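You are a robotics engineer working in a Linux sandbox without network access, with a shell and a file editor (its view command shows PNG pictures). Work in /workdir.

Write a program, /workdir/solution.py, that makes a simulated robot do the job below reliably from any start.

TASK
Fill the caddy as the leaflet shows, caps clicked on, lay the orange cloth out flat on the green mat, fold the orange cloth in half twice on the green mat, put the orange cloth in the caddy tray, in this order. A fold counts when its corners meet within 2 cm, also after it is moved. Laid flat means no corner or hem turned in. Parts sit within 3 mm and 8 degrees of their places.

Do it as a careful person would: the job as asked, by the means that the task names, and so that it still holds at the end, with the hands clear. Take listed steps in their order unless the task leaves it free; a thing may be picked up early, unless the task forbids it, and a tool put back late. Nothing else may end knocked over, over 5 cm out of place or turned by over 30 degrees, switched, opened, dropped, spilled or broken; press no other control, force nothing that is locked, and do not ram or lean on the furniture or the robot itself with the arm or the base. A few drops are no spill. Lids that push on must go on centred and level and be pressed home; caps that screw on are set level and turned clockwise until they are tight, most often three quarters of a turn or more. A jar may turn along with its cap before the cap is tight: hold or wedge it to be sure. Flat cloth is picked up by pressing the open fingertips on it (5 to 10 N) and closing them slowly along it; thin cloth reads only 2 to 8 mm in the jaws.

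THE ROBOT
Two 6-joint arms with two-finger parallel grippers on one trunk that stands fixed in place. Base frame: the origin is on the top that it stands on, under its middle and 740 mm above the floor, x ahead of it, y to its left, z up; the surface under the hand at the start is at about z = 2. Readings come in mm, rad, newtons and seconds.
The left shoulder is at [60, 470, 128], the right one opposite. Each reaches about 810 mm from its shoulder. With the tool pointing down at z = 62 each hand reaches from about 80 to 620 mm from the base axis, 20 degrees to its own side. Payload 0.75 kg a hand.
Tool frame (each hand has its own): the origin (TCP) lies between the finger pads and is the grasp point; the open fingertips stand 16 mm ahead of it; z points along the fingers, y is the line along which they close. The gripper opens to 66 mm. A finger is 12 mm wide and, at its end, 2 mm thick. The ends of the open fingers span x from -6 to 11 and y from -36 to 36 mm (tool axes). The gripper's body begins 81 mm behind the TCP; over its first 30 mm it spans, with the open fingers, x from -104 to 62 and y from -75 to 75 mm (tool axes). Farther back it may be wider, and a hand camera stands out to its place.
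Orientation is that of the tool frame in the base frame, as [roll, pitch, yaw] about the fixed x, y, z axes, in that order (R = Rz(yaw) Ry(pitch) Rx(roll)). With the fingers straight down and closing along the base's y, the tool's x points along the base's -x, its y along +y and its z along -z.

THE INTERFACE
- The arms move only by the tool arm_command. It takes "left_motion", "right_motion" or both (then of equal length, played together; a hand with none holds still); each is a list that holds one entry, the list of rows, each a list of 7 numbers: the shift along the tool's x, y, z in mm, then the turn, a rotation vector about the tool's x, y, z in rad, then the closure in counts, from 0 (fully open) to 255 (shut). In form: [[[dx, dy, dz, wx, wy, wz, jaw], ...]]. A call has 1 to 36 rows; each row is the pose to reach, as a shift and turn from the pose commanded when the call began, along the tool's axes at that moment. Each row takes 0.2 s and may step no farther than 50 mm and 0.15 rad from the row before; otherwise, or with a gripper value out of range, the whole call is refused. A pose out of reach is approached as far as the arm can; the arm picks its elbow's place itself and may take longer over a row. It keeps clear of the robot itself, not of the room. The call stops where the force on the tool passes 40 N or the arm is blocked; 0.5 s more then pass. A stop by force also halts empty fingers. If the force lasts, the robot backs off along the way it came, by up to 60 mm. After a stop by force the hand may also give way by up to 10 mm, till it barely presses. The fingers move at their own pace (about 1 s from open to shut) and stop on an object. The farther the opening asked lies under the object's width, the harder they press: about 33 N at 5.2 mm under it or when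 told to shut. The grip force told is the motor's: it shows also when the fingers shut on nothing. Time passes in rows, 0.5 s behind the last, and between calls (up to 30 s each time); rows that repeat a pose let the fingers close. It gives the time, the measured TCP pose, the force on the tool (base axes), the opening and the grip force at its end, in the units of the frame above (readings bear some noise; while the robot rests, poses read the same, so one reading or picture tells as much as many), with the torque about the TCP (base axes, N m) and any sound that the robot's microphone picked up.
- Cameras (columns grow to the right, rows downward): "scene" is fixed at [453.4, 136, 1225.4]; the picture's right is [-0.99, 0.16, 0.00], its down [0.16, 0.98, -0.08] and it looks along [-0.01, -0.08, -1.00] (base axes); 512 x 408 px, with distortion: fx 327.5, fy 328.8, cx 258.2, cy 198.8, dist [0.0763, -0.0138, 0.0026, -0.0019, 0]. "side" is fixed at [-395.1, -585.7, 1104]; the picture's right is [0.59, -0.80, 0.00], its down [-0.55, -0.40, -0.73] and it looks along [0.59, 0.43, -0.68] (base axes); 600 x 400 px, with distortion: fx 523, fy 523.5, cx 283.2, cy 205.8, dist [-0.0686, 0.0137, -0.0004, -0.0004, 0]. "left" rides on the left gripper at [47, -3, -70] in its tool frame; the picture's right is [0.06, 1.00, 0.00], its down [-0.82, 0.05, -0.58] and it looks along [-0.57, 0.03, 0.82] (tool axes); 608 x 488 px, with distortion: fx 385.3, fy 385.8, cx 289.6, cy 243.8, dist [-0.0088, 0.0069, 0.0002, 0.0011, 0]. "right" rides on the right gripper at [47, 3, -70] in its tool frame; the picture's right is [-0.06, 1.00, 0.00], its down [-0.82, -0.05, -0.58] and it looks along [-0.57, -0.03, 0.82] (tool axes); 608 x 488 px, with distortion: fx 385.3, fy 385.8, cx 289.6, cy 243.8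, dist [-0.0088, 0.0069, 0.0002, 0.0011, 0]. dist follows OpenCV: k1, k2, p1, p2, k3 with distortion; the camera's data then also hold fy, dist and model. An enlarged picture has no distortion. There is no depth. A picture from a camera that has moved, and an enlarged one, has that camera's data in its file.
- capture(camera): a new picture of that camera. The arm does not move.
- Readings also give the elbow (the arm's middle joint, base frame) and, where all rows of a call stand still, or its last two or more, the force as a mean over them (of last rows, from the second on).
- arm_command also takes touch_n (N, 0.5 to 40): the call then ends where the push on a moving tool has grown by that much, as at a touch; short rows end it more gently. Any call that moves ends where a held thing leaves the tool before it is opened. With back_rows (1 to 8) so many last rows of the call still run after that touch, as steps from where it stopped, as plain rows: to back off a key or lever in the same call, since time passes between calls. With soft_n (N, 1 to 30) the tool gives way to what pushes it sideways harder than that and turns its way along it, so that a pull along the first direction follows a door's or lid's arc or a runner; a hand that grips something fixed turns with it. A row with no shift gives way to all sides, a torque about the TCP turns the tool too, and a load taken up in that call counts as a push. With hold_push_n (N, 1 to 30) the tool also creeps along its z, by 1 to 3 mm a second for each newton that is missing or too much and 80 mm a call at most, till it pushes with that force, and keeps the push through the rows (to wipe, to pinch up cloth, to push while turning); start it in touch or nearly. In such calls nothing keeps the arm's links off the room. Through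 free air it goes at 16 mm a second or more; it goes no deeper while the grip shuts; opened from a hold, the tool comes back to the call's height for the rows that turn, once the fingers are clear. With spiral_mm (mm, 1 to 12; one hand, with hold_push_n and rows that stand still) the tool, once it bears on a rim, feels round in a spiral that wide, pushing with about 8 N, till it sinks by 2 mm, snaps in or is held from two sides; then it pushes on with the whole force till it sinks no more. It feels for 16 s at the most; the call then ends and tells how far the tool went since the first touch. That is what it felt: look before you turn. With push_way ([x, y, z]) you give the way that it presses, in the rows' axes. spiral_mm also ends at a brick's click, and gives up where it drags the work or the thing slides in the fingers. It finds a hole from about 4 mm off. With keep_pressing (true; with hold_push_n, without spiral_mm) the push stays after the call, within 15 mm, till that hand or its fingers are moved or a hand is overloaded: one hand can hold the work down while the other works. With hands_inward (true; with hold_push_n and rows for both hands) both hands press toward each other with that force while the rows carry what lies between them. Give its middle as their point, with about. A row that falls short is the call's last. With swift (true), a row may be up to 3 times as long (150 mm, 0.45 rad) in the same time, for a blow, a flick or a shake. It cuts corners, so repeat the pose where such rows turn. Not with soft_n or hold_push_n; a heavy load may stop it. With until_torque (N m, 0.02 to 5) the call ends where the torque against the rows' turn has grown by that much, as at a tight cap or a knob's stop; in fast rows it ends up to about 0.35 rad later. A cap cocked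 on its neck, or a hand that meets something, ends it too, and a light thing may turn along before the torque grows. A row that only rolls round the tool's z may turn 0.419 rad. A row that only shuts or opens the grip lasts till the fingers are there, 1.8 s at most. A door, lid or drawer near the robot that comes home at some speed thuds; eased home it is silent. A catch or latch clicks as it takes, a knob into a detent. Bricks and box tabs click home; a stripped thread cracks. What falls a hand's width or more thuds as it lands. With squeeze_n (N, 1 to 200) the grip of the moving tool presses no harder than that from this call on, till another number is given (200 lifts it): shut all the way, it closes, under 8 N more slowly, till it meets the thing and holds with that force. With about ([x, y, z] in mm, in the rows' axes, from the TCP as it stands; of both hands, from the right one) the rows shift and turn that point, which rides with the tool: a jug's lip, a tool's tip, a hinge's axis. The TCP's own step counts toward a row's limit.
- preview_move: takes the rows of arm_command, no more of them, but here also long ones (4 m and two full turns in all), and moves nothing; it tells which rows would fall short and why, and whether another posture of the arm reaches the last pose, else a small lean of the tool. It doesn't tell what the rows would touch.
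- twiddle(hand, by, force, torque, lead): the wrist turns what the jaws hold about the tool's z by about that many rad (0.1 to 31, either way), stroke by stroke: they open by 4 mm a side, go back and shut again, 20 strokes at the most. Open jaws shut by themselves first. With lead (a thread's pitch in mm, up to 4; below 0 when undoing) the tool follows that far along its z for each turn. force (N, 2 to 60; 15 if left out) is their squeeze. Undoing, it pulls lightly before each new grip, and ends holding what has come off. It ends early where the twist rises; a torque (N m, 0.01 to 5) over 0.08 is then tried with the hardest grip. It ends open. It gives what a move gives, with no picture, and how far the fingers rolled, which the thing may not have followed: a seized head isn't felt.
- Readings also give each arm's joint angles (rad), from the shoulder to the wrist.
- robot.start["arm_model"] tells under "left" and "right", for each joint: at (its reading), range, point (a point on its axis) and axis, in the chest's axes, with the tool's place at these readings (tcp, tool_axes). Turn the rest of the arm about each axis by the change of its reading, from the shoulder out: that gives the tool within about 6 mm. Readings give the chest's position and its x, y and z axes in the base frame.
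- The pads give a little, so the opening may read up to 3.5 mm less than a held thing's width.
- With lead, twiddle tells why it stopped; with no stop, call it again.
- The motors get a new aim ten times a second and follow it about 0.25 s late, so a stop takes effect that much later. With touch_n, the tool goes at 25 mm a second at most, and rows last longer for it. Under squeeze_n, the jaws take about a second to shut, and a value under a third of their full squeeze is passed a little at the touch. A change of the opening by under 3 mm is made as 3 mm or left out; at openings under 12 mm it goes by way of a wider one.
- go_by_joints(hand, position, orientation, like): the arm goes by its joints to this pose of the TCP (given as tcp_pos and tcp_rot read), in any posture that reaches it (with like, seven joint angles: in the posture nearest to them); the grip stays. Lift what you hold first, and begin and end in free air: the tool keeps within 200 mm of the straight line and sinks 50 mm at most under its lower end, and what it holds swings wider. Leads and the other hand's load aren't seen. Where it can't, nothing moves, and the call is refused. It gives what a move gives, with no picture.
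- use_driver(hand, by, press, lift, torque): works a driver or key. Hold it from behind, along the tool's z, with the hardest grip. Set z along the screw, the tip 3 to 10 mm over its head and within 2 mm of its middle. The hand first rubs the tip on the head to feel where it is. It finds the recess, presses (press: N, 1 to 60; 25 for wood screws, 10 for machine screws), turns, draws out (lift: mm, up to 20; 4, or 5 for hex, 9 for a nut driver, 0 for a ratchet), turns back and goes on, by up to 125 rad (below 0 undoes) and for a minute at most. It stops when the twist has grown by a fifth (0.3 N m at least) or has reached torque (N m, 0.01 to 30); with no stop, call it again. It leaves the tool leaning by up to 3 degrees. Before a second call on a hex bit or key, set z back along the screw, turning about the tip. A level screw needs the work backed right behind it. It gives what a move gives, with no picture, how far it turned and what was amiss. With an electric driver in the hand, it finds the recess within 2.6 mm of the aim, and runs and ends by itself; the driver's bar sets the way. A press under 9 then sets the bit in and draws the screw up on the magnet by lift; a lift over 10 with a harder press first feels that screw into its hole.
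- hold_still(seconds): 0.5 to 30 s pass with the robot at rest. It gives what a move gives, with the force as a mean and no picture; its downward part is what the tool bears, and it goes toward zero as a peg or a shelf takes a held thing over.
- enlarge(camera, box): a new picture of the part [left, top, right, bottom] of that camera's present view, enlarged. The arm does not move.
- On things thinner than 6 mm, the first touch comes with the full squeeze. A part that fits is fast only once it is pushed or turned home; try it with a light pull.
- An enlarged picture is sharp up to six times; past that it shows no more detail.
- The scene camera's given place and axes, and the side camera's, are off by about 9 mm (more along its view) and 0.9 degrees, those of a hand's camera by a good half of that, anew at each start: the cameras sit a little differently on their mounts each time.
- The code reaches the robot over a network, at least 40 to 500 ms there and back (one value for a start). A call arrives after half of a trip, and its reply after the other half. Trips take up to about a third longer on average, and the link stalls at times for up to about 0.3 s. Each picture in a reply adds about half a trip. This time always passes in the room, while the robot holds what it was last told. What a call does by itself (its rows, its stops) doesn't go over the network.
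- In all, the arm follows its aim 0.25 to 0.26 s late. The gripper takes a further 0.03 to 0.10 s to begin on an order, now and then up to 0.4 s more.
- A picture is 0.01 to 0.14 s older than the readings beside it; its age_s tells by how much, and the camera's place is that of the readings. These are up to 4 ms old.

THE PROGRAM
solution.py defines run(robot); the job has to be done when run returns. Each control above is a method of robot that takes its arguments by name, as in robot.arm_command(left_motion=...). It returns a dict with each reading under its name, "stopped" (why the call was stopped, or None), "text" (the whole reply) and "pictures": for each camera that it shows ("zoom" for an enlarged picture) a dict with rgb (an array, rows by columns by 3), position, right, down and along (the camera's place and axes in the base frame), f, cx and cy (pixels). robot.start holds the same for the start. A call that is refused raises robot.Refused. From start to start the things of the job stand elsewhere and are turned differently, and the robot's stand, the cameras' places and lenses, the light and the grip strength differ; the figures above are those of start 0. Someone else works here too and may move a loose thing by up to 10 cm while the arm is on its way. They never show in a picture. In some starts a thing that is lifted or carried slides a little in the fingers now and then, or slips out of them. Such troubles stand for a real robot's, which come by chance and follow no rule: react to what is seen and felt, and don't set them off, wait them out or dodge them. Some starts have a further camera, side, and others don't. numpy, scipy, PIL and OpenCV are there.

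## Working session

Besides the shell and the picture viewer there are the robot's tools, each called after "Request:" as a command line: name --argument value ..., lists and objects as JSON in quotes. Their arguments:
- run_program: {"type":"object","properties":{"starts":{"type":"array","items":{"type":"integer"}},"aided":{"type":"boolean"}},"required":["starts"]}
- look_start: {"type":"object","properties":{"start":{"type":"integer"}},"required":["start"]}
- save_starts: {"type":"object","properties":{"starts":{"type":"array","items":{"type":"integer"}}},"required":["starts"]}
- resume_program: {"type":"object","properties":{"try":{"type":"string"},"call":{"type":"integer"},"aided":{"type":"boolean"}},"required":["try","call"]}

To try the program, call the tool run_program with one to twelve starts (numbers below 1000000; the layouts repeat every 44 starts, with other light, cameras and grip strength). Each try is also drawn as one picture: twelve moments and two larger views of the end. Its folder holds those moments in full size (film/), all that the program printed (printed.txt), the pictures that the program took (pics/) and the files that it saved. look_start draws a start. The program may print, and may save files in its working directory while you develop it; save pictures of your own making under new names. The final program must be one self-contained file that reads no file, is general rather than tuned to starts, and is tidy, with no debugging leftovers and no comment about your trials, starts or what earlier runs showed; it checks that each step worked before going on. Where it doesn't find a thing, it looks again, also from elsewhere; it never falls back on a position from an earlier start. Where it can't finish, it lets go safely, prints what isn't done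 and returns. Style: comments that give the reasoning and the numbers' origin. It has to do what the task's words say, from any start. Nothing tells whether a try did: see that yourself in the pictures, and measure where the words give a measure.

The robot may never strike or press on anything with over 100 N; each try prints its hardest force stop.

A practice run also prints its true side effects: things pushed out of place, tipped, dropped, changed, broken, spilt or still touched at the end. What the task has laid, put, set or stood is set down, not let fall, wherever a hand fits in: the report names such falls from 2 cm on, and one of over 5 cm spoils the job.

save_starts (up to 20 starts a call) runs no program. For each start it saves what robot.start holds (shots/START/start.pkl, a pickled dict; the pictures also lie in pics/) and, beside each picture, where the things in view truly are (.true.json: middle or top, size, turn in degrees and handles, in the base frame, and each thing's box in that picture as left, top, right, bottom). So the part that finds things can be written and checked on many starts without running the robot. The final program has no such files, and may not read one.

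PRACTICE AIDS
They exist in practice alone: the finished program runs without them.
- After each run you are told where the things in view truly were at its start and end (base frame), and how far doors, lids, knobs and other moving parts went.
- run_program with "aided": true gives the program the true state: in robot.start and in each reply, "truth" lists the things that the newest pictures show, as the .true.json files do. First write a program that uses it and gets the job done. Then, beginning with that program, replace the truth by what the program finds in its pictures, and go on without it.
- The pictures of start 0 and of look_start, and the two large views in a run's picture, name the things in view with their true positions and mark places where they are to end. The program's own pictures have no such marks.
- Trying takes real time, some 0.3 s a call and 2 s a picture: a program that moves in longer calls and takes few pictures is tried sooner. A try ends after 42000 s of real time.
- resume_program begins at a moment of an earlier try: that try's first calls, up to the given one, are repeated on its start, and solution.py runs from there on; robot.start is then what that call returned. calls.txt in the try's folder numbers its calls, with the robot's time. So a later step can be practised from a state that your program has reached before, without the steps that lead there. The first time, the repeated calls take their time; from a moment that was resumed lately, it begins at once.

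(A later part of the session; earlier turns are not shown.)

```bash
cd /workdir && sed -n 1,380p src/f_cloth.py
```

```text
# ---------------------------------------------------------------------------
# The cloth's outline on the table.
# ---------------------------------------------------------------------------

CLOTH_SIDE, CLOTH_TOP = 276.0, 3.0


def largest(mask):
    count, labels, stats, _ = cv2.connectedComponentsWithStats(mask.astype(np.uint8))
    return labels == 1 + np.argmax(stats[1:, cv2.CC_STAT_AREA]) if count > 1 else mask


def cloth_and_table(camera):
    """Where a picture shows the cloth, and where it shows the bare mat, table or caddy."""
    rgb = camera.rgb
    smooth = cv2.GaussianBlur(rgb.astype(np.float32), (0, 0), 0.7)
    cloth = grown(orange(rgb), 1) & (smooth[..., 0] > 1.12 * smooth[..., 1])
    cloth = binary_fill_holes(cv2.morphologyEx(cloth.astype(np.uint8), cv2.MORPH_OPEN, np.ones((2, 2))))
    # The glossy fingers mirror the table's blue.
    return cloth, grown(green(rgb) | blue(rgb), 2) & ~cloth & ~grown(robot_mask(rgb) | camera.fingers, 3)


class Vertex:
    """A point where the outline turns outward.

    A free corner of the cloth is sharp and square, with straight hems; where a fold or a crumple
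    makes the vertex, it seldom is all three.  `belief` tells from 0 to 1 how much it looks free.
    """

    def __init__(self, rim, place):
        nearest = np.argmin(length(rim - place))
        bend, middles, self.hems = min((self.sides(rim, nearest + k) for k in range(-8, 9, 2)), key=lambda s: s[0])
        steps = np.linalg.lstsq(self.hems.T * [1, -1], middles[1] - middles[0], rcond=None)[0]
        blunt = length(rim - middles[0] - steps[0] * self.hems[0]).min()
        skew = np.arcsin(np.clip(self.hems[0] @ self.hems[1], -1, 1))
        self.flaw = length([bend / 3, skew / 0.17, blunt / 3.5])
        self.place, self.belief = place, 1 / (1 + (self.flaw / 1.5) ** 4)
        self.outward = unit(place - rim[(nearest + np.arange(-40, 41)) % len(rim)].mean(0))

    def along_hem(self, side):
        """The way out along one hem: the one turned counter-clockwise from `outward` for side 1, the other for -1."""
        angle = max(side * wrap(bearing(-hem) - bearing(self.outward)) for hem in self.hems)
        return turn(Z * side * np.clip(angle, 0.5, 1.05)) @ self.outward

    @staticmethod
    def sides(rim, index):
        """Lines along the rim from 5 to 32 mm on either side, and how far the rim strays from them."""
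        points = rim[(index + np.outer([1, -1], np.arange(5, 32))) % len(rim)]
        middles, ways = points.mean(1), unit(points[:, 14:].mean(1) - points[:, :13].mean(1))
        return np.abs(np.cross(points - middles[:, None], ways[:, None])[..., 2]).max(1).sum(), middles, ways


class Outline:
    """The cloth's footprint, from pictures taken from several sides, in cells of 1 mm."""

    def __init__(self, cameras, around, half=330, z=CLOTH_TOP):
        self.cameras, self.origin = cameras, at_height(np.round(around) - half, z)
        size = (2 * half + 1,) * 2
        points = self.origin + np.stack([*np.indices(size), np.zeros(size)], -1)
        covered, bare = np.zeros((2, *size), bool)
        for camera in cameras:
            pixels = camera.project(points)
            for cells, mask in zip((covered, bare), cloth_and_table(camera)):
                cells |= sample(np.pad(mask, 1).astype(np.float32), pixels + 1) > 0.5
        # What stands high seems to lie farther off, so only what no picture shows bare is counted.
        self.mask = largest(covered & ~bare & (points[..., 0] < 620))
        self.area = self.mask.sum()
        self.found = self.area > 400
        if self.found:
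            self.middle = points[self.mask].mean(0)
            self.inside = distance_transform_edt(self.mask) - distance_transform_edt(~self.mask)
            contour = max(cv2.findContours(self.mask.astype(np.uint8), cv2.RETR_EXTERNAL, cv2.CHAIN_APPROX_NONE)[0], key=len)
            # So much of the rim has no bare table beside it: a finger or the picture's border cuts it.
            self.cut = self.world(contour[~grown(bare, 4)[contour[:, 0, 1], contour[:, 0, 0]]])
            rim = gaussian_filter1d(self.world(contour), 1.0, axis=0, mode="wrap")
            run = np.r_[0, np.cumsum(length(np.diff(rim, axis=0)))]
            self.rim = np.stack([np.interp(np.arange(run[-1]), run, rim[:, k]) for k in range(3)], -1)
            self.hull = self.world(cv2.approxPolyDP(cv2.convexHull(contour), 5.0, True))

    def world(self, contour):
        return self.origin + np.c_[contour[:, 0, ::-1], np.zeros(len(contour))]

    def vertices(self):
        return [Vertex(self.rim, place) for place in self.hull]

    def depth(self, points):
        """How far these points lie inside the footprint."""
        return sample(self.inside, (np.asarray(points) - self.origin)[..., 1::-1])

    def box(self, along):
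        """The smallest rectangle around the footprint: its axes, the first one nearest to `along`, and its size."""
        angle = np.radians(cv2.minAreaRect(self.rim[:, :2].astype(np.float32))[2])
        axes = turn(Z * (bearing(along) + wrap(4 * (angle - bearing(along))) / 4))
        return axes, np.ptp(self.rim @ axes[:, :2], axis=0)

    def corners(self, along):
        """The outermost points, seen along that way: far left, far right, near right, near left."""
        axes = self.box(along)[0]
        return np.array([self.farthest(axes @ way) for way in ([1, 1, 0], [1, -1, 0], [-1, -1, 0], [-1, 1, 0])])

    def farthest(self, way):
        return self.rim[np.argmax(self.rim @ way)]

    def squared(self, first, second):
        """Where the two sides meet that face these ways; that holds also if a finger hides the very corner."""
        near = self.rim[length(self.rim - self.farthest(first + second)) < 55]
        return first * (near @ first).max() + second * (near @ second).max() + self.origin[2] * Z

    def edge(self, point, inward, within=30):
        """Where a line that comes in this way meets the cloth, near this point."""
        line = point + np.arange(-within, within, 0.5)[:, None] * inward
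        inside = self.depth(line) > 0 if self.found else [True]
        if inside[0] or not np.any(inside):
            raise Setback("the cloth is not where it was")
        return line[np.argmax(inside)]

    def pinch_near(self, vertex, along, width, inset):
        """The spot nearest to a vertex where both fingertips, `width` apart, stand so far inside."""
        offsets = np.stack([*np.indices((61, 61)) * 2.0 - 60, np.zeros((61, 61))], -1).reshape(-1, 3)
        feet = np.array([a * width / 2 * along + b * 5 * np.cross(Z, along) for a in (-1, 1) for b in (-1, 1)])
        shortfall = np.maximum(0, inset - self.depth(vertex + offsets[:, None] + feet)).mean(1)
        return vertex + offsets[np.argmin(length(offsets) + 8 * shortfall)]


# ---------------------------------------------------------------------------
# Hands on the cloth.  A spot is where a hand's fingertips are, with the tool's axes.
# ---------------------------------------------------------------------------

PINCH_WIDTH, PINCH_FORCE = 36.0, 8.5
DRAG_LAG = 6.0  # how far a pressed hand trails its command
HELD = 0.7  # the jaws read 2 mm or more on cloth, and 0 on nothing
HAND = np.vstack([HAND_BODY, finger_points(PINCH_WIDTH)])
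# The tray's three walls, the block with the wells, and the parts that stand in them, as boxes in the caddy's axes.
FILLED_CADDY = [((-131, -100, 0), (-127, 100, 24)), ((-131, -100, 0), (65, -96, 24)), ((-131, 96, 0), (65, 100, 24)),
                ((65, -100, 0), (131, 100, 24)), ((86, -82, 0), (106, 0, 84)), ((76, -6, 0), (116, 34, 51)), ((80, 52, 0), (112, 84, 99))]


def tip_of(arm):
    return arm.pose[0] + arm.pose[1] @ TIP


def holds(arm):
    return arm.jaw == SHUT and arm.width > HELD


def yaw_along(way, near):
    """Of the two yaws at which the fingers close along this way, the one nearer to `near`."""
    return near + wrap(2 * (bearing(way) + np.pi / 2 - near)) / 2


def needed(pose):
    if not pose:
        raise Setback("a hand has no room there")
    return pose


def drawn_back(spot, distance):
    return tip_pose(spot[0] - distance * spot[1][:, 2], spot[1])


def apart(*poses):
    """Whether the two hands have room beside each other in these poses."""
    left, right = (place + HAND @ axes.T for place, axes in poses)
    return length(poses[0][0] - poses[1][0]) > 330 or cKDTree(left).query(right)[0].min() > 18


class ClothHands:
    def __init__(self, rig):
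        self.rig, self.mat = rig, rig.mat
        # The cloth is laid out as near to the robot's middle line as the mat allows.
        self.spot = self.mat.world([-20, min(-55 - self.mat.place[1], 58), CLOTH_TOP])
        self.along, self.left_way = self.mat.axes[:, 0], self.mat.axes[:, 1]
        self.tried = []  # where the cloth was held in vain since it was last laid
        self.closed = []  # the vertices of a folded cloth at which it has no corner
        self.busy = False  # whether the hands may still be at the cloth

    def note(self, *a):
        pass

    def gap(self, pose):
        """The room between a hand and the furniture, the caddy, and the parts that stand in its wells."""
        points = pose[0] + HAND @ pose[1].T
        own = self.rig.caddy.own(points)
        return min(room_gap(self.mat, points), *(box_gap(own, *box).min() for box in FILLED_CADDY))

    def hand_at(self, arm, tip, yaw, grounded=False, planning=False):
        """The pose with the fingertips at `tip`, leaning as little as reach and room ask; None if there is none.

        On the table the hand leans only about the line of its fingertips, so that both touch.
        Plans leave some reach in hand for what a closer look may change.
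        """
        own = arm.heading(tip)
        for elbow, lean in itertools.product((0.72, 0.55)[:2 - planning], np.arange(0, 0.61 if grounded else 1.01, 0.05)):
            axes = tool_axes(yaw, lean * np.sign(np.cos(yaw - own))) if grounded else tool_axes(own, lean, own - yaw)
            if arm.reaches(tip_pose(tip, axes), elbow) and self.gap(tip_pose(tip, axes)) > (8 if elbow > 0.7 else 3):
                return tip_pose(tip, axes)
        return None

    def eased(self, arm, tip, axes):
        """The pose with the fingertips at `tip`, leant away from the shoulder where the reach asks for it."""
        poses = [tip_pose(tip, turn(np.cross(level(arm.heading(tip)), Z) * lean) @ axes) for lean in np.arange(0, 0.71, 0.05)]
        return next((pose for pose in poses if arm.reaches(pose, 0.7)), poses[-1])

    def facing(self, arm, tip, axes):
        """A pose 100 mm from the spot, with that in the camera's view."""
        poses = [drawn_back((tip, turn(np.cross(level(arm.heading(tip)), Z) * lean) @ axes), 100) for lean in np.arange(0, 0.71, 0.05)]
        return next((pose for pose in poses if arm.reaches(pose, 0.7)), poses[-1])

    def look(self, around, distance=470, whole=True):
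        """The cloth's outline, seen from above by the hands that are free.

        They turn and look again while fingers hide a part of it, or of its part around that place.
        """
        rig, cameras = self.rig, []
        arms = [arm for arm in rig.arms if not holds(arm)]
        for spin in (0, 0.7, -0.7):
            views = {}
            for arm in arms:
                poses = (rig.view_of(arm, around, 0, lean, spin, distance, 0.15) for lean in np.arange(0.0, 0.9, 0.1))
                views[arm] = next((pose for pose in poses if arm.reaches(pose, 0.6)), rig.home(arm))
            rig.swing(views, jaws={arm: 0 for arm in arms})
            cameras += [rig.look(arm) for arm in arms]
            outline = Outline(cameras, around)
            if not outline.found or (whole | (length(outline.cut - around) < 90)).sum() < 8:
                break
        return outline

    def find(self, around):
        """Looks for the cloth there, and then all over the table."""
        for place in [around] + [self.mat.world([x, y, 0]) for x, y in ((0, -330), (0, 0), (-120, -200), (-50, 250))]:
            outline = self.look(place)
            if outline.found and length(outline.middle - place) > 120:
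                outline = self.look(outline.middle)
            if outline.area > 6000:
                return outline
        raise Trouble("the cloth was not found")

    def hover(self, poses):
        """Brings these hands to their poses, and any other empty one out of their way."""
        rig = self.rig
        if len(poses) == 1:
            rig.swing({arm: poses.get(arm) or rig.home(arm) for arm in rig.arms if not holds(arm)})
            return
        # The hands turn while they are well apart, and then come in straight.
        wide = {}
        for arm, (place, axes) in poses.items():
            options = [(place + share * unit(rig.home(arm)[0] - place), axes) for share in (90, 60, 30)]
            wide[arm] = next((pose for pose in options if arm.reaches(pose) and self.gap(pose) > 7), poses[arm])
        rig.swing({arm: rig.home(arm) for arm in rig.arms})
        rig.swing(wide)
        rig.move({arm: [pose] for arm, pose in poses.items()})

    def pressing(self, arms, force):
        """Options for a call that presses straight down.  Two hands can only press along their fingers."""
        return dict(hold_push_n=force, **({"push_way": (arms[0].aim[1].T @ -Z).tolist()} if len(arms) == 1 else {}))

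    def touch(self, spots, width, force):
        """Sets the fingertips on the cloth, so far apart."""
        rig, arms = self.rig, list(spots)
        rig.move({arm: [tip_pose(tip + 30 * Z, axes)] for arm, (tip, axes) in spots.items()},
                 jaws={arm: jaw_for(width) for arm in arms})
        rig.settle(arms, 1.5, 2)
        rig.move({arm: [tip_pose(tip + 4 * Z, axes)] for arm, (tip, axes) in spots.items()}, speed=60, free=False)
        rig.stay({arm: arm.jaw for arm in arms}, rows=3, **self.pressing(arms, force))

    def slide(self, orders, force, lag=DRAG_LAG):
        """Each hand shifts along the table in step with its slowly working fingers; orders are (shift, jaw)."""
        rows = {}
        for arm, (shift, jaw) in orders.items():
            before, arm.jaw = jaw_for(arm.width), jaw
            shares = (jaw_steps(arm, 6) - before) / (jaw - before) if abs(jaw - before) > 20 else np.linspace(0, 1, 7)[1:]
            ahead = lag * shift / max(length(shift), 1)
            rows[arm] = [tuple((place + ahead + share * shift, axes) for place, axes in (arm.reading, arm.aim)) for share in shares]
        self.rig.send(rows, gradually=True, **(self.pressing(list(orders), force) if force else {}))
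        for arm in orders:
            arm.goal, arm.target = arm.q, None

    def pinch(self, spots, width):
        """Gathers a ridge between the pressed fingertips."""
        self.touch(spots, width, PINCH_FORCE)
        self.slide({arm: (0 * Z, SHUT) for arm in spots}, PINCH_FORCE)
        self.note("pinch")

    @staticmethod
    def check_hold(arms):
        if not all(map(holds, arms)):
            raise Setback("the cloth slipped out")

    def wipings(self, arm, start, shift):
        """The tool's axes with which a wipe has room; first those with the fingertips one behind the other."""
        ahead = yaw_along(shift, arm.heading(start))
        for spin in sorted(np.arange(-2.8, 2.81, 0.4), key=abs):
            poses = [self.hand_at(arm, start + step, ahead + spin, True) for step in (0 * Z, shift, 70 * Z)]
            if all(poses):
                axes = max((pose[1] for pose in poses[:2]), key=lambda axes: axes[2, 2])
                if all(self.gap(tip_pose(start + share * shift, axes)) > 3 for share in (0, 0.5, 1)):
                    yield axes

    def lift(self, arms, height):
        for arm in arms:
            arm.target = None
        self.rig.move({arm: [self.eased(arm, tip_of(arm) + height * Z, arm.pose[1])] for arm in arms}, speed=120, free=False)
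        for arm in arms:
            self.rig.fix_aim(arm)

    def let_go(self):
        """Leaves what the hands still hold of the cloth on the mat, and takes them away."""
        rig = self.rig
        last = next((arm for arm in rig.arms if holds(arm) and np.any(np.abs(self.mat.own(tip_of(arm))) > [*MAT_HALF, 40])), None)
        others = [arm for arm in rig.arms if arm is not last]
        rig.stay({arm: jaw_for(max(arm.width, 50)) for arm in others}, rows=2)
        rig.go_home(others)
        if last:
            # It comes down aslant, toward the hand's own side, so that the cloth doesn't pile up.
            rig.rise([last])
            rig.fix_aim(last)
            side = np.sign(last.shoulder[1]) * Y
            for place in (at_height(290 * X - 60 * side, 290), at_height(self.spot - 20 * X + 140 * side, 16)):
                rig.swing({last: self.eased(last, place, tool_axes(last.heading(place)))})
            self.tried.append(place)
            rig.stay({last: jaw_for(50)}, rows=2)
            rig.go_home([last])
        self.busy = False


# ---------------------------------------------------------------------------
# Laying the cloth out flat.
#
# A cloth that hangs from one corner has the opposite one lowest, and one that hangs from both has
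# the other two lowest.  So the right hand trails the heap out by a corner, the left takes the far
# one, and they lay the cloth down as a triangle.  The right hand changes over to its apex, and
# they lay it again from these two neighbours.  The last wrinkles are wiped out.
# ---------------------------------------------------------------------------

# The trail runs near the robot, where the right hand gets high enough and the left one reaches its far end.
TRAIL_START, TRAIL_END = np.array([230.0, 20.0, CLOTH_TOP]), np.array([230.0, -415.0, CLOTH_TOP])

NARROWEST = 185.0  # between upright hands, each 150 mm wide
# A corner that lies flat has less flaw than the first; one whose tip is turned in, more than the
# second.  In between are tips that only curl up a little.
CLEAN, CURLED = 1.9, 3.3
RUBS = 6
TIME_LIMIT = 2400.0  # s; the whole job takes about 700 s when nothing goes wrong


class Pinch:
    """One fingertip stays at `anchor`, and the other comes to it from `anchor + PINCH_WIDTH * out`."""

    def __init__(self, hands, arm, anchor, out, yaw, vertex):
        self.hands, self.arm, self.anchor, self.out, self.yaw, self.vertex = hands, arm, anchor, out, yaw, vertex
        self.beyond, self.planned_only = vertex.place - anchor, True

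    def moved(self, anchor, angle=0.0):
        other = copy.copy(self)
        other.anchor, other.yaw = anchor, self.yaw + angle
        other.out, other.beyond = turn(Z * angle) @ self.out, turn(Z * angle) @ self.beyond
        return other

    def open_pose(self, height=0.0, grounded=True):
        tip = self.anchor + self.out * PINCH_WIDTH / 2 + Z * height
        return self.hands.hand_at(self.arm, tip, self.yaw, grounded, self.planned_only)

    def pose(self, height=0.0, grounded=False):
        return self.hands.hand_at(self.arm, self.anchor + Z * height, self.yaw, grounded, self.planned_only)


def trail_turn(vertex):
    """The turn that has a vertex lead the trail, as far as the wrist allows."""
    return np.clip(wrap(bearing(-Y) - bearing(vertex.outward)), -1.6, 1.6)


class Flattening(ClothHands):
    def plan_pinch(self, arm, outline, vertex, out, angle=0.0):
        """A pinch that closes along `out`, which is along a hem: the cloth buckles most readily that way.

        Of the two yaws that do so, the hand takes the one that suits a later turn by `angle`.
        """
        own = arm.heading(vertex.place) - angle / 2
```

```bash
cd /workdir && sed -n 380,740p src/f_cloth.py; cat src/h_main.py
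```

```text
        own = arm.heading(vertex.place) - angle / 2
        for twist in (0, 0.2, -0.2, 0.4, -0.4):
            along = turn(Z * twist) @ out
            anchor = outline.pinch_near(vertex.place, along, PINCH_WIDTH, 7) - along * PINCH_WIDTH / 2
            pinch = Pinch(self, arm, anchor, along, yaw_along(along, own), vertex)
            if pinch.open_pose(0) and pinch.open_pose(110, False) and pinch.pose(0, True) and pinch.pose(40):
                return pinch
        return None

    def take(self, outline, pinches):
        """Each hand pinches up its vertex, after a look from close by; one that misses tries farther in."""
        rig, cameras = self.rig, outline.cameras
        self.tried += [p.vertex.place for p in pinches]
        self.hover({p.arm: p.open_pose(110, False) for p in pinches})
        # At a folded cloth's rim the fingers would get the lower layers too.
        insets, self.closed = (16, 12, 7) if self.closed else (7, 11, 16), []
        for inset in insets:
            spots = {}
            for p in pinches:
                close = Outline(cameras + [rig.picture(p.arm)], p.vertex.place, 110)
                near = close.rim[length(close.rim - p.vertex.place) < 48] if close.found else []
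                if not len(near):
                    raise Setback("the cloth is not where it was")
                vertex = near[np.argmax(near @ p.vertex.outward)]
                middle = close.pinch_near(vertex, p.out, PINCH_WIDTH, inset)
                p.anchor = middle - p.out * PINCH_WIDTH / 2
                p.beyond, p.planned_only = vertex - p.anchor, False
                spots[p.arm] = (middle, needed(p.open_pose())[1])
            self.touch(spots, PINCH_WIDTH, 6)
            self.slide({p.arm: (-PINCH_WIDTH / 2 * p.out, SHUT) for p in pinches}, 6)
            self.note("shut")
            pinches, cameras = [p for p in pinches if not holds(p.arm)], []
            if not pinches:
                return
            self.lift([p.arm for p in pinches], 35)
            rig.move({p.arm: [needed(p.open_pose(110, False))] for p in pinches}, jaws={p.arm: 0 for p in pinches})
        raise Setback("the pinch missed the cloth")

    def release(self, pinches, height=5):
        """Lets go just above the table: a tip that is turned under would be pressed into a lasting crease.

        The inner finger stays, and the outer one brushes the ridge outward.
        """
        self.rig.move({p.arm: [needed(p.pose(height))] for p in pinches}, speed=50, free=False)
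        self.slide({p.arm: (22 * p.out, jaw_for(44)) for p in pinches}, 0, 2)
        self.note("open")
        self.lift([p.arm for p in pinches], 120)

    def trail_path(self, pinch, angle, scale=1.0):
        """Up to where the cloth hangs free, and down to the right at a flat angle; `scale` is for a cloth that hangs short."""
        way = scale * (TRAIL_END - TRAIL_START)
        stages = [(pinch.anchor, 40, 0), (0.6 * pinch.anchor + 0.4 * TRAIL_START, 230, 0.3), (TRAIL_START - 60 * Y, 372 * scale, 1),
                  (TRAIL_START, 372 * scale, 1), (TRAIL_START + 0.3 * way, 300 * scale, 1), (TRAIL_START + 0.88 * way, 30, 1), (TRAIL_START + way, 24, 1)]
        path = [needed(pinch.moved(place, angle * share).pose(height)) for place, height, share in stages]
        return needed(pinch.arm.follows(path) and path), pinch.moved(TRAIL_START + way, angle)

    def take_first(self, outline):
        """The right hand pinches up the vertex that is most like a free corner, and sticks out the most."""
        # On a tight heap few vertices look like corners, so there it counts more which is handy.
        looks, handy = (1, 1) if outline.area < 0.235 * CLOTH_SIDE ** 2 else (1.5, 0.2)

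        def worth(vertex):
            offset = vertex.place - outline.middle
            return (looks * vertex.belief + (length(offset) - handy * offset[1]) / 200
                    - sum(length(vertex.place - place) < 25 for place in self.tried + 2 * self.closed))

        for vertex, side in itertools.product(sorted(outline.vertices(), key=worth, reverse=True), (1, -1)):
            try:
                pinch = needed(self.plan_pinch(self.rig.right, outline, vertex, vertex.along_hem(side), trail_turn(vertex)))
                self.trail_path(pinch, trail_turn(vertex))
            except Setback:
                continue
            self.note("trail", outline, [vertex])
            self.take(outline, [pinch])
            return pinch
        self.fetch(outline)
        raise Setback("the cloth lay out of the right hand's reach")

    def fetch(self, outline):
        """Takes hold of the cloth anywhere, so that let_go() brings it to the mat."""
        for place in sorted(outline.rim[::25], key=lambda place: length(place - self.spot)):
            tip = outline.pinch_near(place, Y, 44, 12) + 14 * Z
            for arm in self.rig.arms:
                pose = self.hand_at(arm, tip, yaw_along(Y, arm.heading(tip)), True)
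                if pose and outline.depth([tip])[0] > 10:
                    self.hover({arm: self.eased(arm, tip + 110 * Z, pose[1])})
                    self.pinch({arm: (tip, pose[1])}, 44)
                    self.lift([arm], 90)
                    return
        raise Trouble("the cloth lies out of reach")

    def look_closely(self, place):
        outline = self.look(place, 340, False)
        if not outline.found:
            raise Setback("the cloth is not where it was")
        return outline

    def take_opposite(self, outline):
        """The right hand trails the cloth out and keeps hold; the left one pinches up the corner that came last."""
        rig = self.rig
        held = self.take_first(outline)
        angle, scale = trail_turn(held.vertex), 1.0
        for _ in range(3):
            path, held = self.trail_path(held, angle, scale)
            rig.move({held.arm: path[:4]}, speed=170, turning=0.9, rest=2, free=False)
            rig.move({held.arm: path[4:]}, speed=170, free=False)
            self.check_hold([held.arm])
            outline = self.look_closely(held.anchor + 330 * scale * Y)
            vertex = Vertex(outline.rim, outline.farthest(Y))
            pinch = next(filter(None, (self.plan_pinch(rig.left, outline, vertex, vertex.along_hem(side), np.pi / 4) for side in (-1, 1))), None)
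            self.note("far %.1f/%.0f%s" % (vertex.flaw, length(vertex.place - held.anchor), "-" if not pinch else "S" if pinch.out[0] < 0 else "T"), outline, [vertex])
            if pinch:
                self.take(outline, [pinch])
                return pinch, held
            # A cloth that hung short has ended beyond the left hand's reach, so it is trailed again, less far.
            angle, scale = 0, np.clip((length(vertex.place - held.anchor) + 10) / 372, 0.65, scale - 0.05)
            rig.swing({rig.left: rig.home(rig.left)})
        raise Setback("the far corner is out of reach")

    def room_for(self, poses):
        """A pose in which the left hand, with the corner that it holds, is out of the way of the right one in these."""
        left = self.rig.left
        away = np.cross(Z, unit(at_height(tip_of(left) - poses[0][0], 0)))
        options = (tip_pose(tip_of(left) + rise * Z, turn(away * lean) @ left.pose[1])
                   for rise in (0, 20, 40, 60) for lean in (0, 0.25, 0.4, 0.55))
        return next((option for option in options if left.reaches(option) and self.gap(option) > 3
                     and all(apart(option, pose) for pose in poses)), None)

    def swing_top_layer(self, apex, pivot):
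        """No picture tells which of two corners lies on top.  But a wipe takes only the top layer
        along, so the right hand swings that out beyond the other.  False if it has no room to."""
        arm = self.rig.right
        start, shift = apex + 55 * self.along + 3 * Z, 50 * np.cross(Z, unit(at_height(pivot - apex, 0)))
        for axes in itertools.islice(self.wipings(arm, start, shift), 9):
            room = self.room_for([tip_pose(start + step, axes) for step in (0 * Z, shift, 80 * Z)])
            if room:
                self.rig.move({self.rig.left: [room]}, free=False)
                self.hover({arm: self.eased(arm, start + 80 * Z, axes)})
                self.touch({arm: (start, axes)}, 14, 4)
                self.slide({arm: (shift, arm.jaw)}, 4)
                self.lift([arm], 110)
                return True
        return False

    def take_apex(self, held, other):
        """The right hand lets its end of the triangle go, and pinches up the top layer's corner at the apex."""
        arm = self.rig.right
        self.release([other], 10)
        outline = self.look_closely((held.anchor + other.anchor) / 2 - 195 * self.along)
        apex = outline.farthest(-self.along)
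        self.note("wipe", outline, [Vertex(outline.rim, apex)])
        if self.swing_top_layer(apex, held.anchor):
            outline = self.look_closely(apex + 20 * self.left_way)
        vertex = max(outline.vertices(), key=lambda v: v.place @ (0.35 * self.left_way - self.along) - 4 * min(v.flaw, 5))
        self.note("apex %.1f" % vertex.flaw, outline, [vertex])
        angle = wrap(bearing(self.left_way) - bearing(held.anchor - vertex.place))
        pinch = needed(self.plan_pinch(arm, outline, vertex, vertex.along_hem(-1), angle))
        self.rig.move({held.arm: [needed(self.room_for([pinch.pose(0, True), pinch.open_pose(110, False)]))]}, free=False)
        self.take(outline, [pinch])
        return held, pinch

    def lay_paths(self, pinches, lead, span, scale=1.0):
        """Both hands' paths up to where the cloth hangs, out to `span`, and down to where it lies.

        The hands go the way `lead`, and the cloth follows them; `scale` is for a shorter one.
        """
        line, middle = pinches[0].anchor - pinches[1].anchor, (pinches[0].anchor + pinches[1].anchor) / 2
        angle = wrap(bearing(self.left_way) - bearing(line))
        left, right = (turn(Z * angle) @ p.beyond for p in pinches)
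        # The hands use all the room between the easel and the robot.  The left one keeps to its
        # place beside the caddy, however far the right one goes out.
        start = self.spot - 200 * lead + (CLOTH_SIDE / 2 - left @ self.left_way) * self.left_way
        gathered = max(0, (left + right) @ lead / 2)
        end, scale = start + (scale * 372 - gathered) * lead, min(scale, 1 - gathered / CLOTH_SIDE)

        def held(left, share, distance):
            places = left, left - distance * turn(Z * angle * share) @ unit(line)
            return [p.moved(place, angle * share) for p, place in zip(pinches, places)]

        stages, first = [], max(NARROWEST, length(line))
        for share in np.linspace(0, 1, 5):
            place = middle + (start - first / 2 * self.left_way - middle) * share + first / 2 * turn(Z * angle * share) @ unit(line)
            stages.append((held(place, share, first), min(305, 45 + 400 * share)))
        # The hem touches down with the hands at about 250 mm.  A flat descent there keeps it from turning under.
        stages += [(held(place, 1, span), height) for place, height in
                   ((start, 305), (start + 30 * scale * lead, 268 * scale), (start + 140 * scale * lead, 195 * scale), (end - 45 * lead, 30), (end, 24))]
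        poses = [[needed(p.pose(height)) for p in pair] for pair, height in stages]
        paths = dict(zip(self.rig.arms, map(list, zip(*poses))))
        if pinches[0].planned_only:
            needed(all(apart(*pair) for pair in poses) and all(arm.follows(path) for arm, path in paths.items()))
        return paths, stages[-1][0]

    def lay(self, pinches, lead, scale=1.0):
        """Hangs the cloth taut between the hands and lays it down.  Returns the pinches, still held just above the table."""
        rig = self.rig
        asked = max(NARROWEST, length(pinches[0].anchor - pinches[1].anchor))
        paths = self.lay_paths(pinches, lead, asked, scale)[0]
        rig.move({arm: path[:5] for arm, path in paths.items()}, speed=160, turning=0.8, rest=1, free=False)
        # The right hand steps outward until the hands no longer get apart: then the cloth is taut.
        span = first = length(tip_of(rig.left) - tip_of(rig.right))
        while asked < 322:
            asked += 15
            rig.move({rig.right: [self.lay_paths(pinches, lead, asked, scale)[0][rig.right][5]]}, free=False)
            before, span = span, length(tip_of(rig.left) - tip_of(rig.right))
            if span - before < 8:
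                break
        self.note("taut %.0f from %.0f asked %.0f F%.0f" % (span, first, asked, rig.right.force[1] - rig.left.force[1]))
        self.check_hold(rig.arms)
        paths, ends = self.lay_paths(pinches, lead, span + 2, scale)
        rig.move({arm: path[6:] for arm, path in paths.items()}, speed=140, free=False)
        self.note("laid")
        self.check_hold(rig.arms)
        self.tried = []
        return ends

    def open_up(self, outline):
        """Lays the cloth out, however it lies."""
        held = self.lay(self.take_opposite(outline), self.along, 0.75)
        # Hands that got less far apart hold no opposite corners, and what they have laid has no apex.
        if length(held[0].anchor - held[1].anchor) > CLOTH_SIDE + 14:
            held = self.lay(self.take_apex(*held), -self.along)
        self.release(held)

    def lay_again(self, outline):
        """Lays an open cloth anew from two clean neighbouring corners; False if the hands find no such pair."""
        offers = []
        for pair in itertools.permutations(outline.vertices(), 2):
            line = pair[0].place - pair[1].place
            angle, aside = wrap(bearing(self.left_way) - bearing(line)), np.cross(Z, unit(line))
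            aside *= np.sign((pair[0].place - outline.middle) @ aside)
            # No cloth lies beyond the line between neighbours.
            if (225 < length(line) < 290 and abs(angle) < 2.0 and max(v.flaw for v in pair) < 2.3 and sum(v.flaw for v in pair) < 3.3
                    and ((outline.rim - pair[0].place) @ aside).max() < 20
                    and not any(length(v.place - place) < 25 for v in pair for place in self.tried + self.closed)):
                cost = pair[0].flaw + pair[1].flaw + abs(angle) / 2 + (CLOTH_SIDE - length(line)) / 20
                # A pinch along the hem between the hands tends to roll the side hem under, so it is the second choice.
                for hems in itertools.product((1, -1), repeat=2):
                    offers.append((cost + hems.count(-1), pair, np.sign(np.cross(line, aside)[2]) * np.array([1, -1]) * hems, angle, aside))
        for _, pair, sides, angle, aside in sorted(offers, key=lambda offer: offer[0]):
            pinches = [self.plan_pinch(arm, outline, vertex, vertex.along_hem(side), angle)
                       for arm, vertex, side in zip(self.rig.arms, pair, sides)]
            # The same face stays up.
            lead = self.along * np.sign(turn(Z * angle) @ aside @ self.along)
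            try:
                needed(all(pinches) and all(apart(*poses) for poses in itertools.product(
                    *((p.open_pose(), p.pose(0, True), p.open_pose(110, False)) for p in pinches))))
                self.lay_paths(pinches, lead, length(pinches[0].anchor - pinches[1].anchor))
            except Setback:
                continue
            self.note("pair 0", outline, pair)
            self.take(outline, pinches)
            self.release(self.lay(pinches, lead))
            return True
        return False

    def stroke(self, outline, sign, least):
        """Presses on both far corners (sign 1) or both near ones, and draws them to their places, or beyond.

        That straightens their hem and the sides, and unrolls what is turned under at the other end.
        """
        rig, out = self.rig, sign * self.along
        corners = outline.corners(X)[[0, 1] if sign > 0 else [3, 2]]
        shifts = self.spot + CLOTH_SIDE / 2 * out + (CLOTH_SIDE / 2 + 4) * np.outer([1, -1], self.left_way) - corners
        shifts += out * max(0, least - (shifts @ out).mean())
        # Cloth can only be drawn: what the hands have in common sideways must not outweigh the pull.
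        common, pull = shifts.mean(0) @ self.left_way, (shifts @ out).mean()
        shifts -= (common - np.clip(common, -pull / 2, pull / 2)) * self.left_way
        spots = {}
        for arm, corner, shift in zip(rig.arms, corners, shifts):
            options = []
            for spin in np.arange(-2.8, 2.81, 0.4):
                yaw = arm.heading(corner) + spin
                tip = outline.pinch_near(corner, level(yaw + np.pi / 2), 14, 8)
                poses = [self.hand_at(arm, tip + step, yaw, True) for step in (0 * Z, 1.2 * shift, 70 * Z)]
                if all(poses) and self.gap(tip_pose(tip, poses[1][1])) > 5:
                    options.append((max(pose[1][2, 2] for pose in poses) + 0.02 * abs(spin), tip, poses[1][1]))
            spots[arm] = min(needed(options), key=lambda option: option[0])[1:]
        self.hover({arm: self.eased(arm, tip + 80 * Z, axes) for arm, (tip, axes) in spots.items()})
        self.touch(spots, 14, 4)
        self.slide({arm: (shift, arm.jaw) for arm, shift in zip(rig.arms, shifts)}, 4)
        self.note("stroked %s" % shifts[:, :2].round().tolist())
        self.lift(rig.arms, 110)

    def rub_out(self, outline, index, reach):
        """One hand pins the cloth down, and the other rubs outward over a corner whose very tip is turned in.

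        Such a tip is jammed in its crease, and stays so when the cloth is only hung up or drawn along.
        """
        arm, other = self.rig.arms[::1 if index in (0, 3) else -1]
        out = outline.box(X)[0] @ unit([(1, 1, 0), (1, -1, 0), (-1, -1, 0), (-1, 1, 0)][index])
        ahead = outline.rim @ out
        start = outline.rim[ahead > ahead.max() - 8].mean(0) - 15 * out
        pin = start - 220 * out
        spots = needed(next(({arm: (start, first), other: (pin, second)}
                             for first, second in itertools.product(self.wipings(arm, start, reach * out), self.wipings(other, pin, out))
                             if apart(tip_pose(start, first), tip_pose(pin, second))), None))
        self.hover({hand: self.eased(hand, tip + 80 * Z, axes) for hand, (tip, axes) in spots.items()})
        self.touch({other: spots[other]}, 0, 8)
        self.rig.stay({other: SHUT}, rows=6, keep_pressing=True, hold_push_n=22, push_way=(other.sinking_way() @ other.aim[1]).tolist())
        self.touch({arm: spots[arm]}, 0, 5)
        self.note("rubbing %s" % tip_of(arm).round())
        self.slide({arm: (reach * out, SHUT)}, 5)
        self.note("rubbed %s" % tip_of(arm).round())
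        for hand in spots:
            self.lift([hand], 110)

    def in_place(self, outline, shortest):
        """Whether the corners are in their places on the mat, with the whole cloth between them."""
        corners = outline.corners(X)
        off = np.abs(self.mat.own(corners) - self.mat.own(self.spot))[:, :2] - CLOTH_SIDE / 2
        return (outline.area > 0.96 * CLOTH_SIDE ** 2 and length(corners - np.roll(corners, 1, 0)).min() > shortest
                and np.all(np.abs(off) < [20, 32]) and np.all(np.abs(self.mat.own(corners)[:, :2]) < MAT_HALF))

    def flatten(self, around):
        """Returns the outline of the cloth, flat on the mat."""
        strokes = rubs = lays = sign = 0
        drawn = set()  # the blunt corners that the last stroke, at the other end, should have unrolled
        while self.rig.time < TIME_LIMIT:
            try:
                if self.busy:
                    self.let_go()
                outline = self.find(around)
                around, share, corners = outline.middle, outline.area / CLOTH_SIDE ** 2, outline.corners(X)
                sides = length(corners - np.roll(corners, 1, 0))
                flaws = np.array([Vertex(outline.rim, corner).flaw for corner in corners])
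                # Beside a hem that stays short, even a small flaw is a pleat that is jammed.
                pleated = (np.minimum(sides, np.roll(sides, -1)) < CLOTH_SIDE - 16) & (flaws > CLEAN) & (strokes + rubs > 2)
                jammed = set(np.nonzero(pleated | (flaws > CURLED))[0])
                blunt = jammed if strokes + rubs > 1 else set(np.nonzero(flaws > CLEAN)[0])
                self.note("square %.3f sides %s flaws %s off %s" % (share, sides.round(), flaws.round(1), (around - self.spot)[:2].round()))
                # A low wrinkle that three strokes have left in a hem is put up with.
                if not blunt and self.in_place(outline, CLOTH_SIDE - (9 if strokes < 3 else 16)):
                    return outline
                if rubs >= RUBS and len(blunt) == 1 and self.in_place(outline, CLOTH_SIDE - 22):
                    print("The tip of one corner of the cloth stays turned in.")
                    return outline
                stuck, drawn, self.busy = drawn & jammed, set(), True
                if stuck and share > 0.92 and rubs < RUBS:
                    strokes, rubs = 0, rubs + 1
                    self.note("rub %d" % min(stuck), outline)
                    self.rub_out(outline, min(stuck), 34 + 8 * ((rubs - 1) % 3))
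                elif (share > (0.82 if sides[1::2].mean() > 243 else 0.89) and length(around - self.spot) < 90
                      and strokes < (6 if share > 0.95 else 4)):
                    # The ends take turns, and the first is the one that has farther to go.  A hem
                    # that is turned under at the other end takes twice its width to unroll.
                    sign = -sign if strokes else np.sign((self.spot - around) @ self.along)
                    strokes, drawn = strokes + 1, blunt & ({2, 3} if sign > 0 else {0, 1})
                    self.note("smooth", outline)
                    self.stroke(outline, sign, np.clip(2 * (CLOTH_SIDE - 4 - sides[::2].mean()), 36 if drawn else 8, 52))
                else:
                    strokes, lays, around = 0, lays + 1, self.spot
                    if lays > 2 or not self.lay_again(outline):
                        lays = 0
                        self.open_up(outline)
                self.busy = False
            except Setback as setback:
                self.note("setback %s" % setback)
                self.busy = True
        raise Trouble("there is no time left to lay the cloth out anew")


# ---------------------------------------------------------------------------
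# The job.
# ---------------------------------------------------------------------------


class Job:
    STEPS = ["fill the caddy", "lay the cloth out flat", "fold it in half twice", "put it in the tray"]

    def __init__(self, robot):
        self.rig = Rig(robot)
        self.parts, self.cloth, self.step = CaddyWork(self.rig), None, 0

    def do(self):
        self.rig.survey()
        self.parts.fill()
        self.rig.go_home(self.rig.arms)
        self.put_cloth_away()

    def put_cloth_away(self):
        """A cloth that is badly folded, or comes apart on its way, is laid out flat again."""
        cloth = self.cloth = Folding(self.rig)
        around = cloth.mat.world([0, -330, 0])
        while self.step < len(self.STEPS):
            self.step = 1
            outline = cloth.flatten(around)
            cloth.note("flat", outline)
            try:
                self.step, around = 2, cloth.middle
                outline = cloth.fold_twice(outline)
                self.step = 3
                self.parts.look_for_caddy()
                cloth.carry(outline)
                self.parts.look_for_caddy()
                cloth.check_in_tray()
                self.step = 4
            except Setback as setback:
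                cloth.note("setback %s" % setback)
                print("The cloth has to be laid out again: %s." % setback)

    def leave(self):
        """Sets down what the hands still hold, and takes them clear of everything."""
        for _ in range(3):
            try:
                if self.parts.load:
                    self.parts.recover()
                if self.cloth:
                    self.cloth.let_go()
                else:
                    self.rig.go_home(self.rig.arms)
                return
            except Trouble as trouble:
                print("The hands are not yet clear: %s." % trouble)


def run(robot):
    job = Job(robot)
    try:
        job.do()
        print("The job is done.")
    except Exception as trouble:  # Whatever went wrong, the hands still have to let go.
        print("Not done: %s (%s)." % (", ".join(job.STEPS[job.step:]), trouble))
    job.leave()
```

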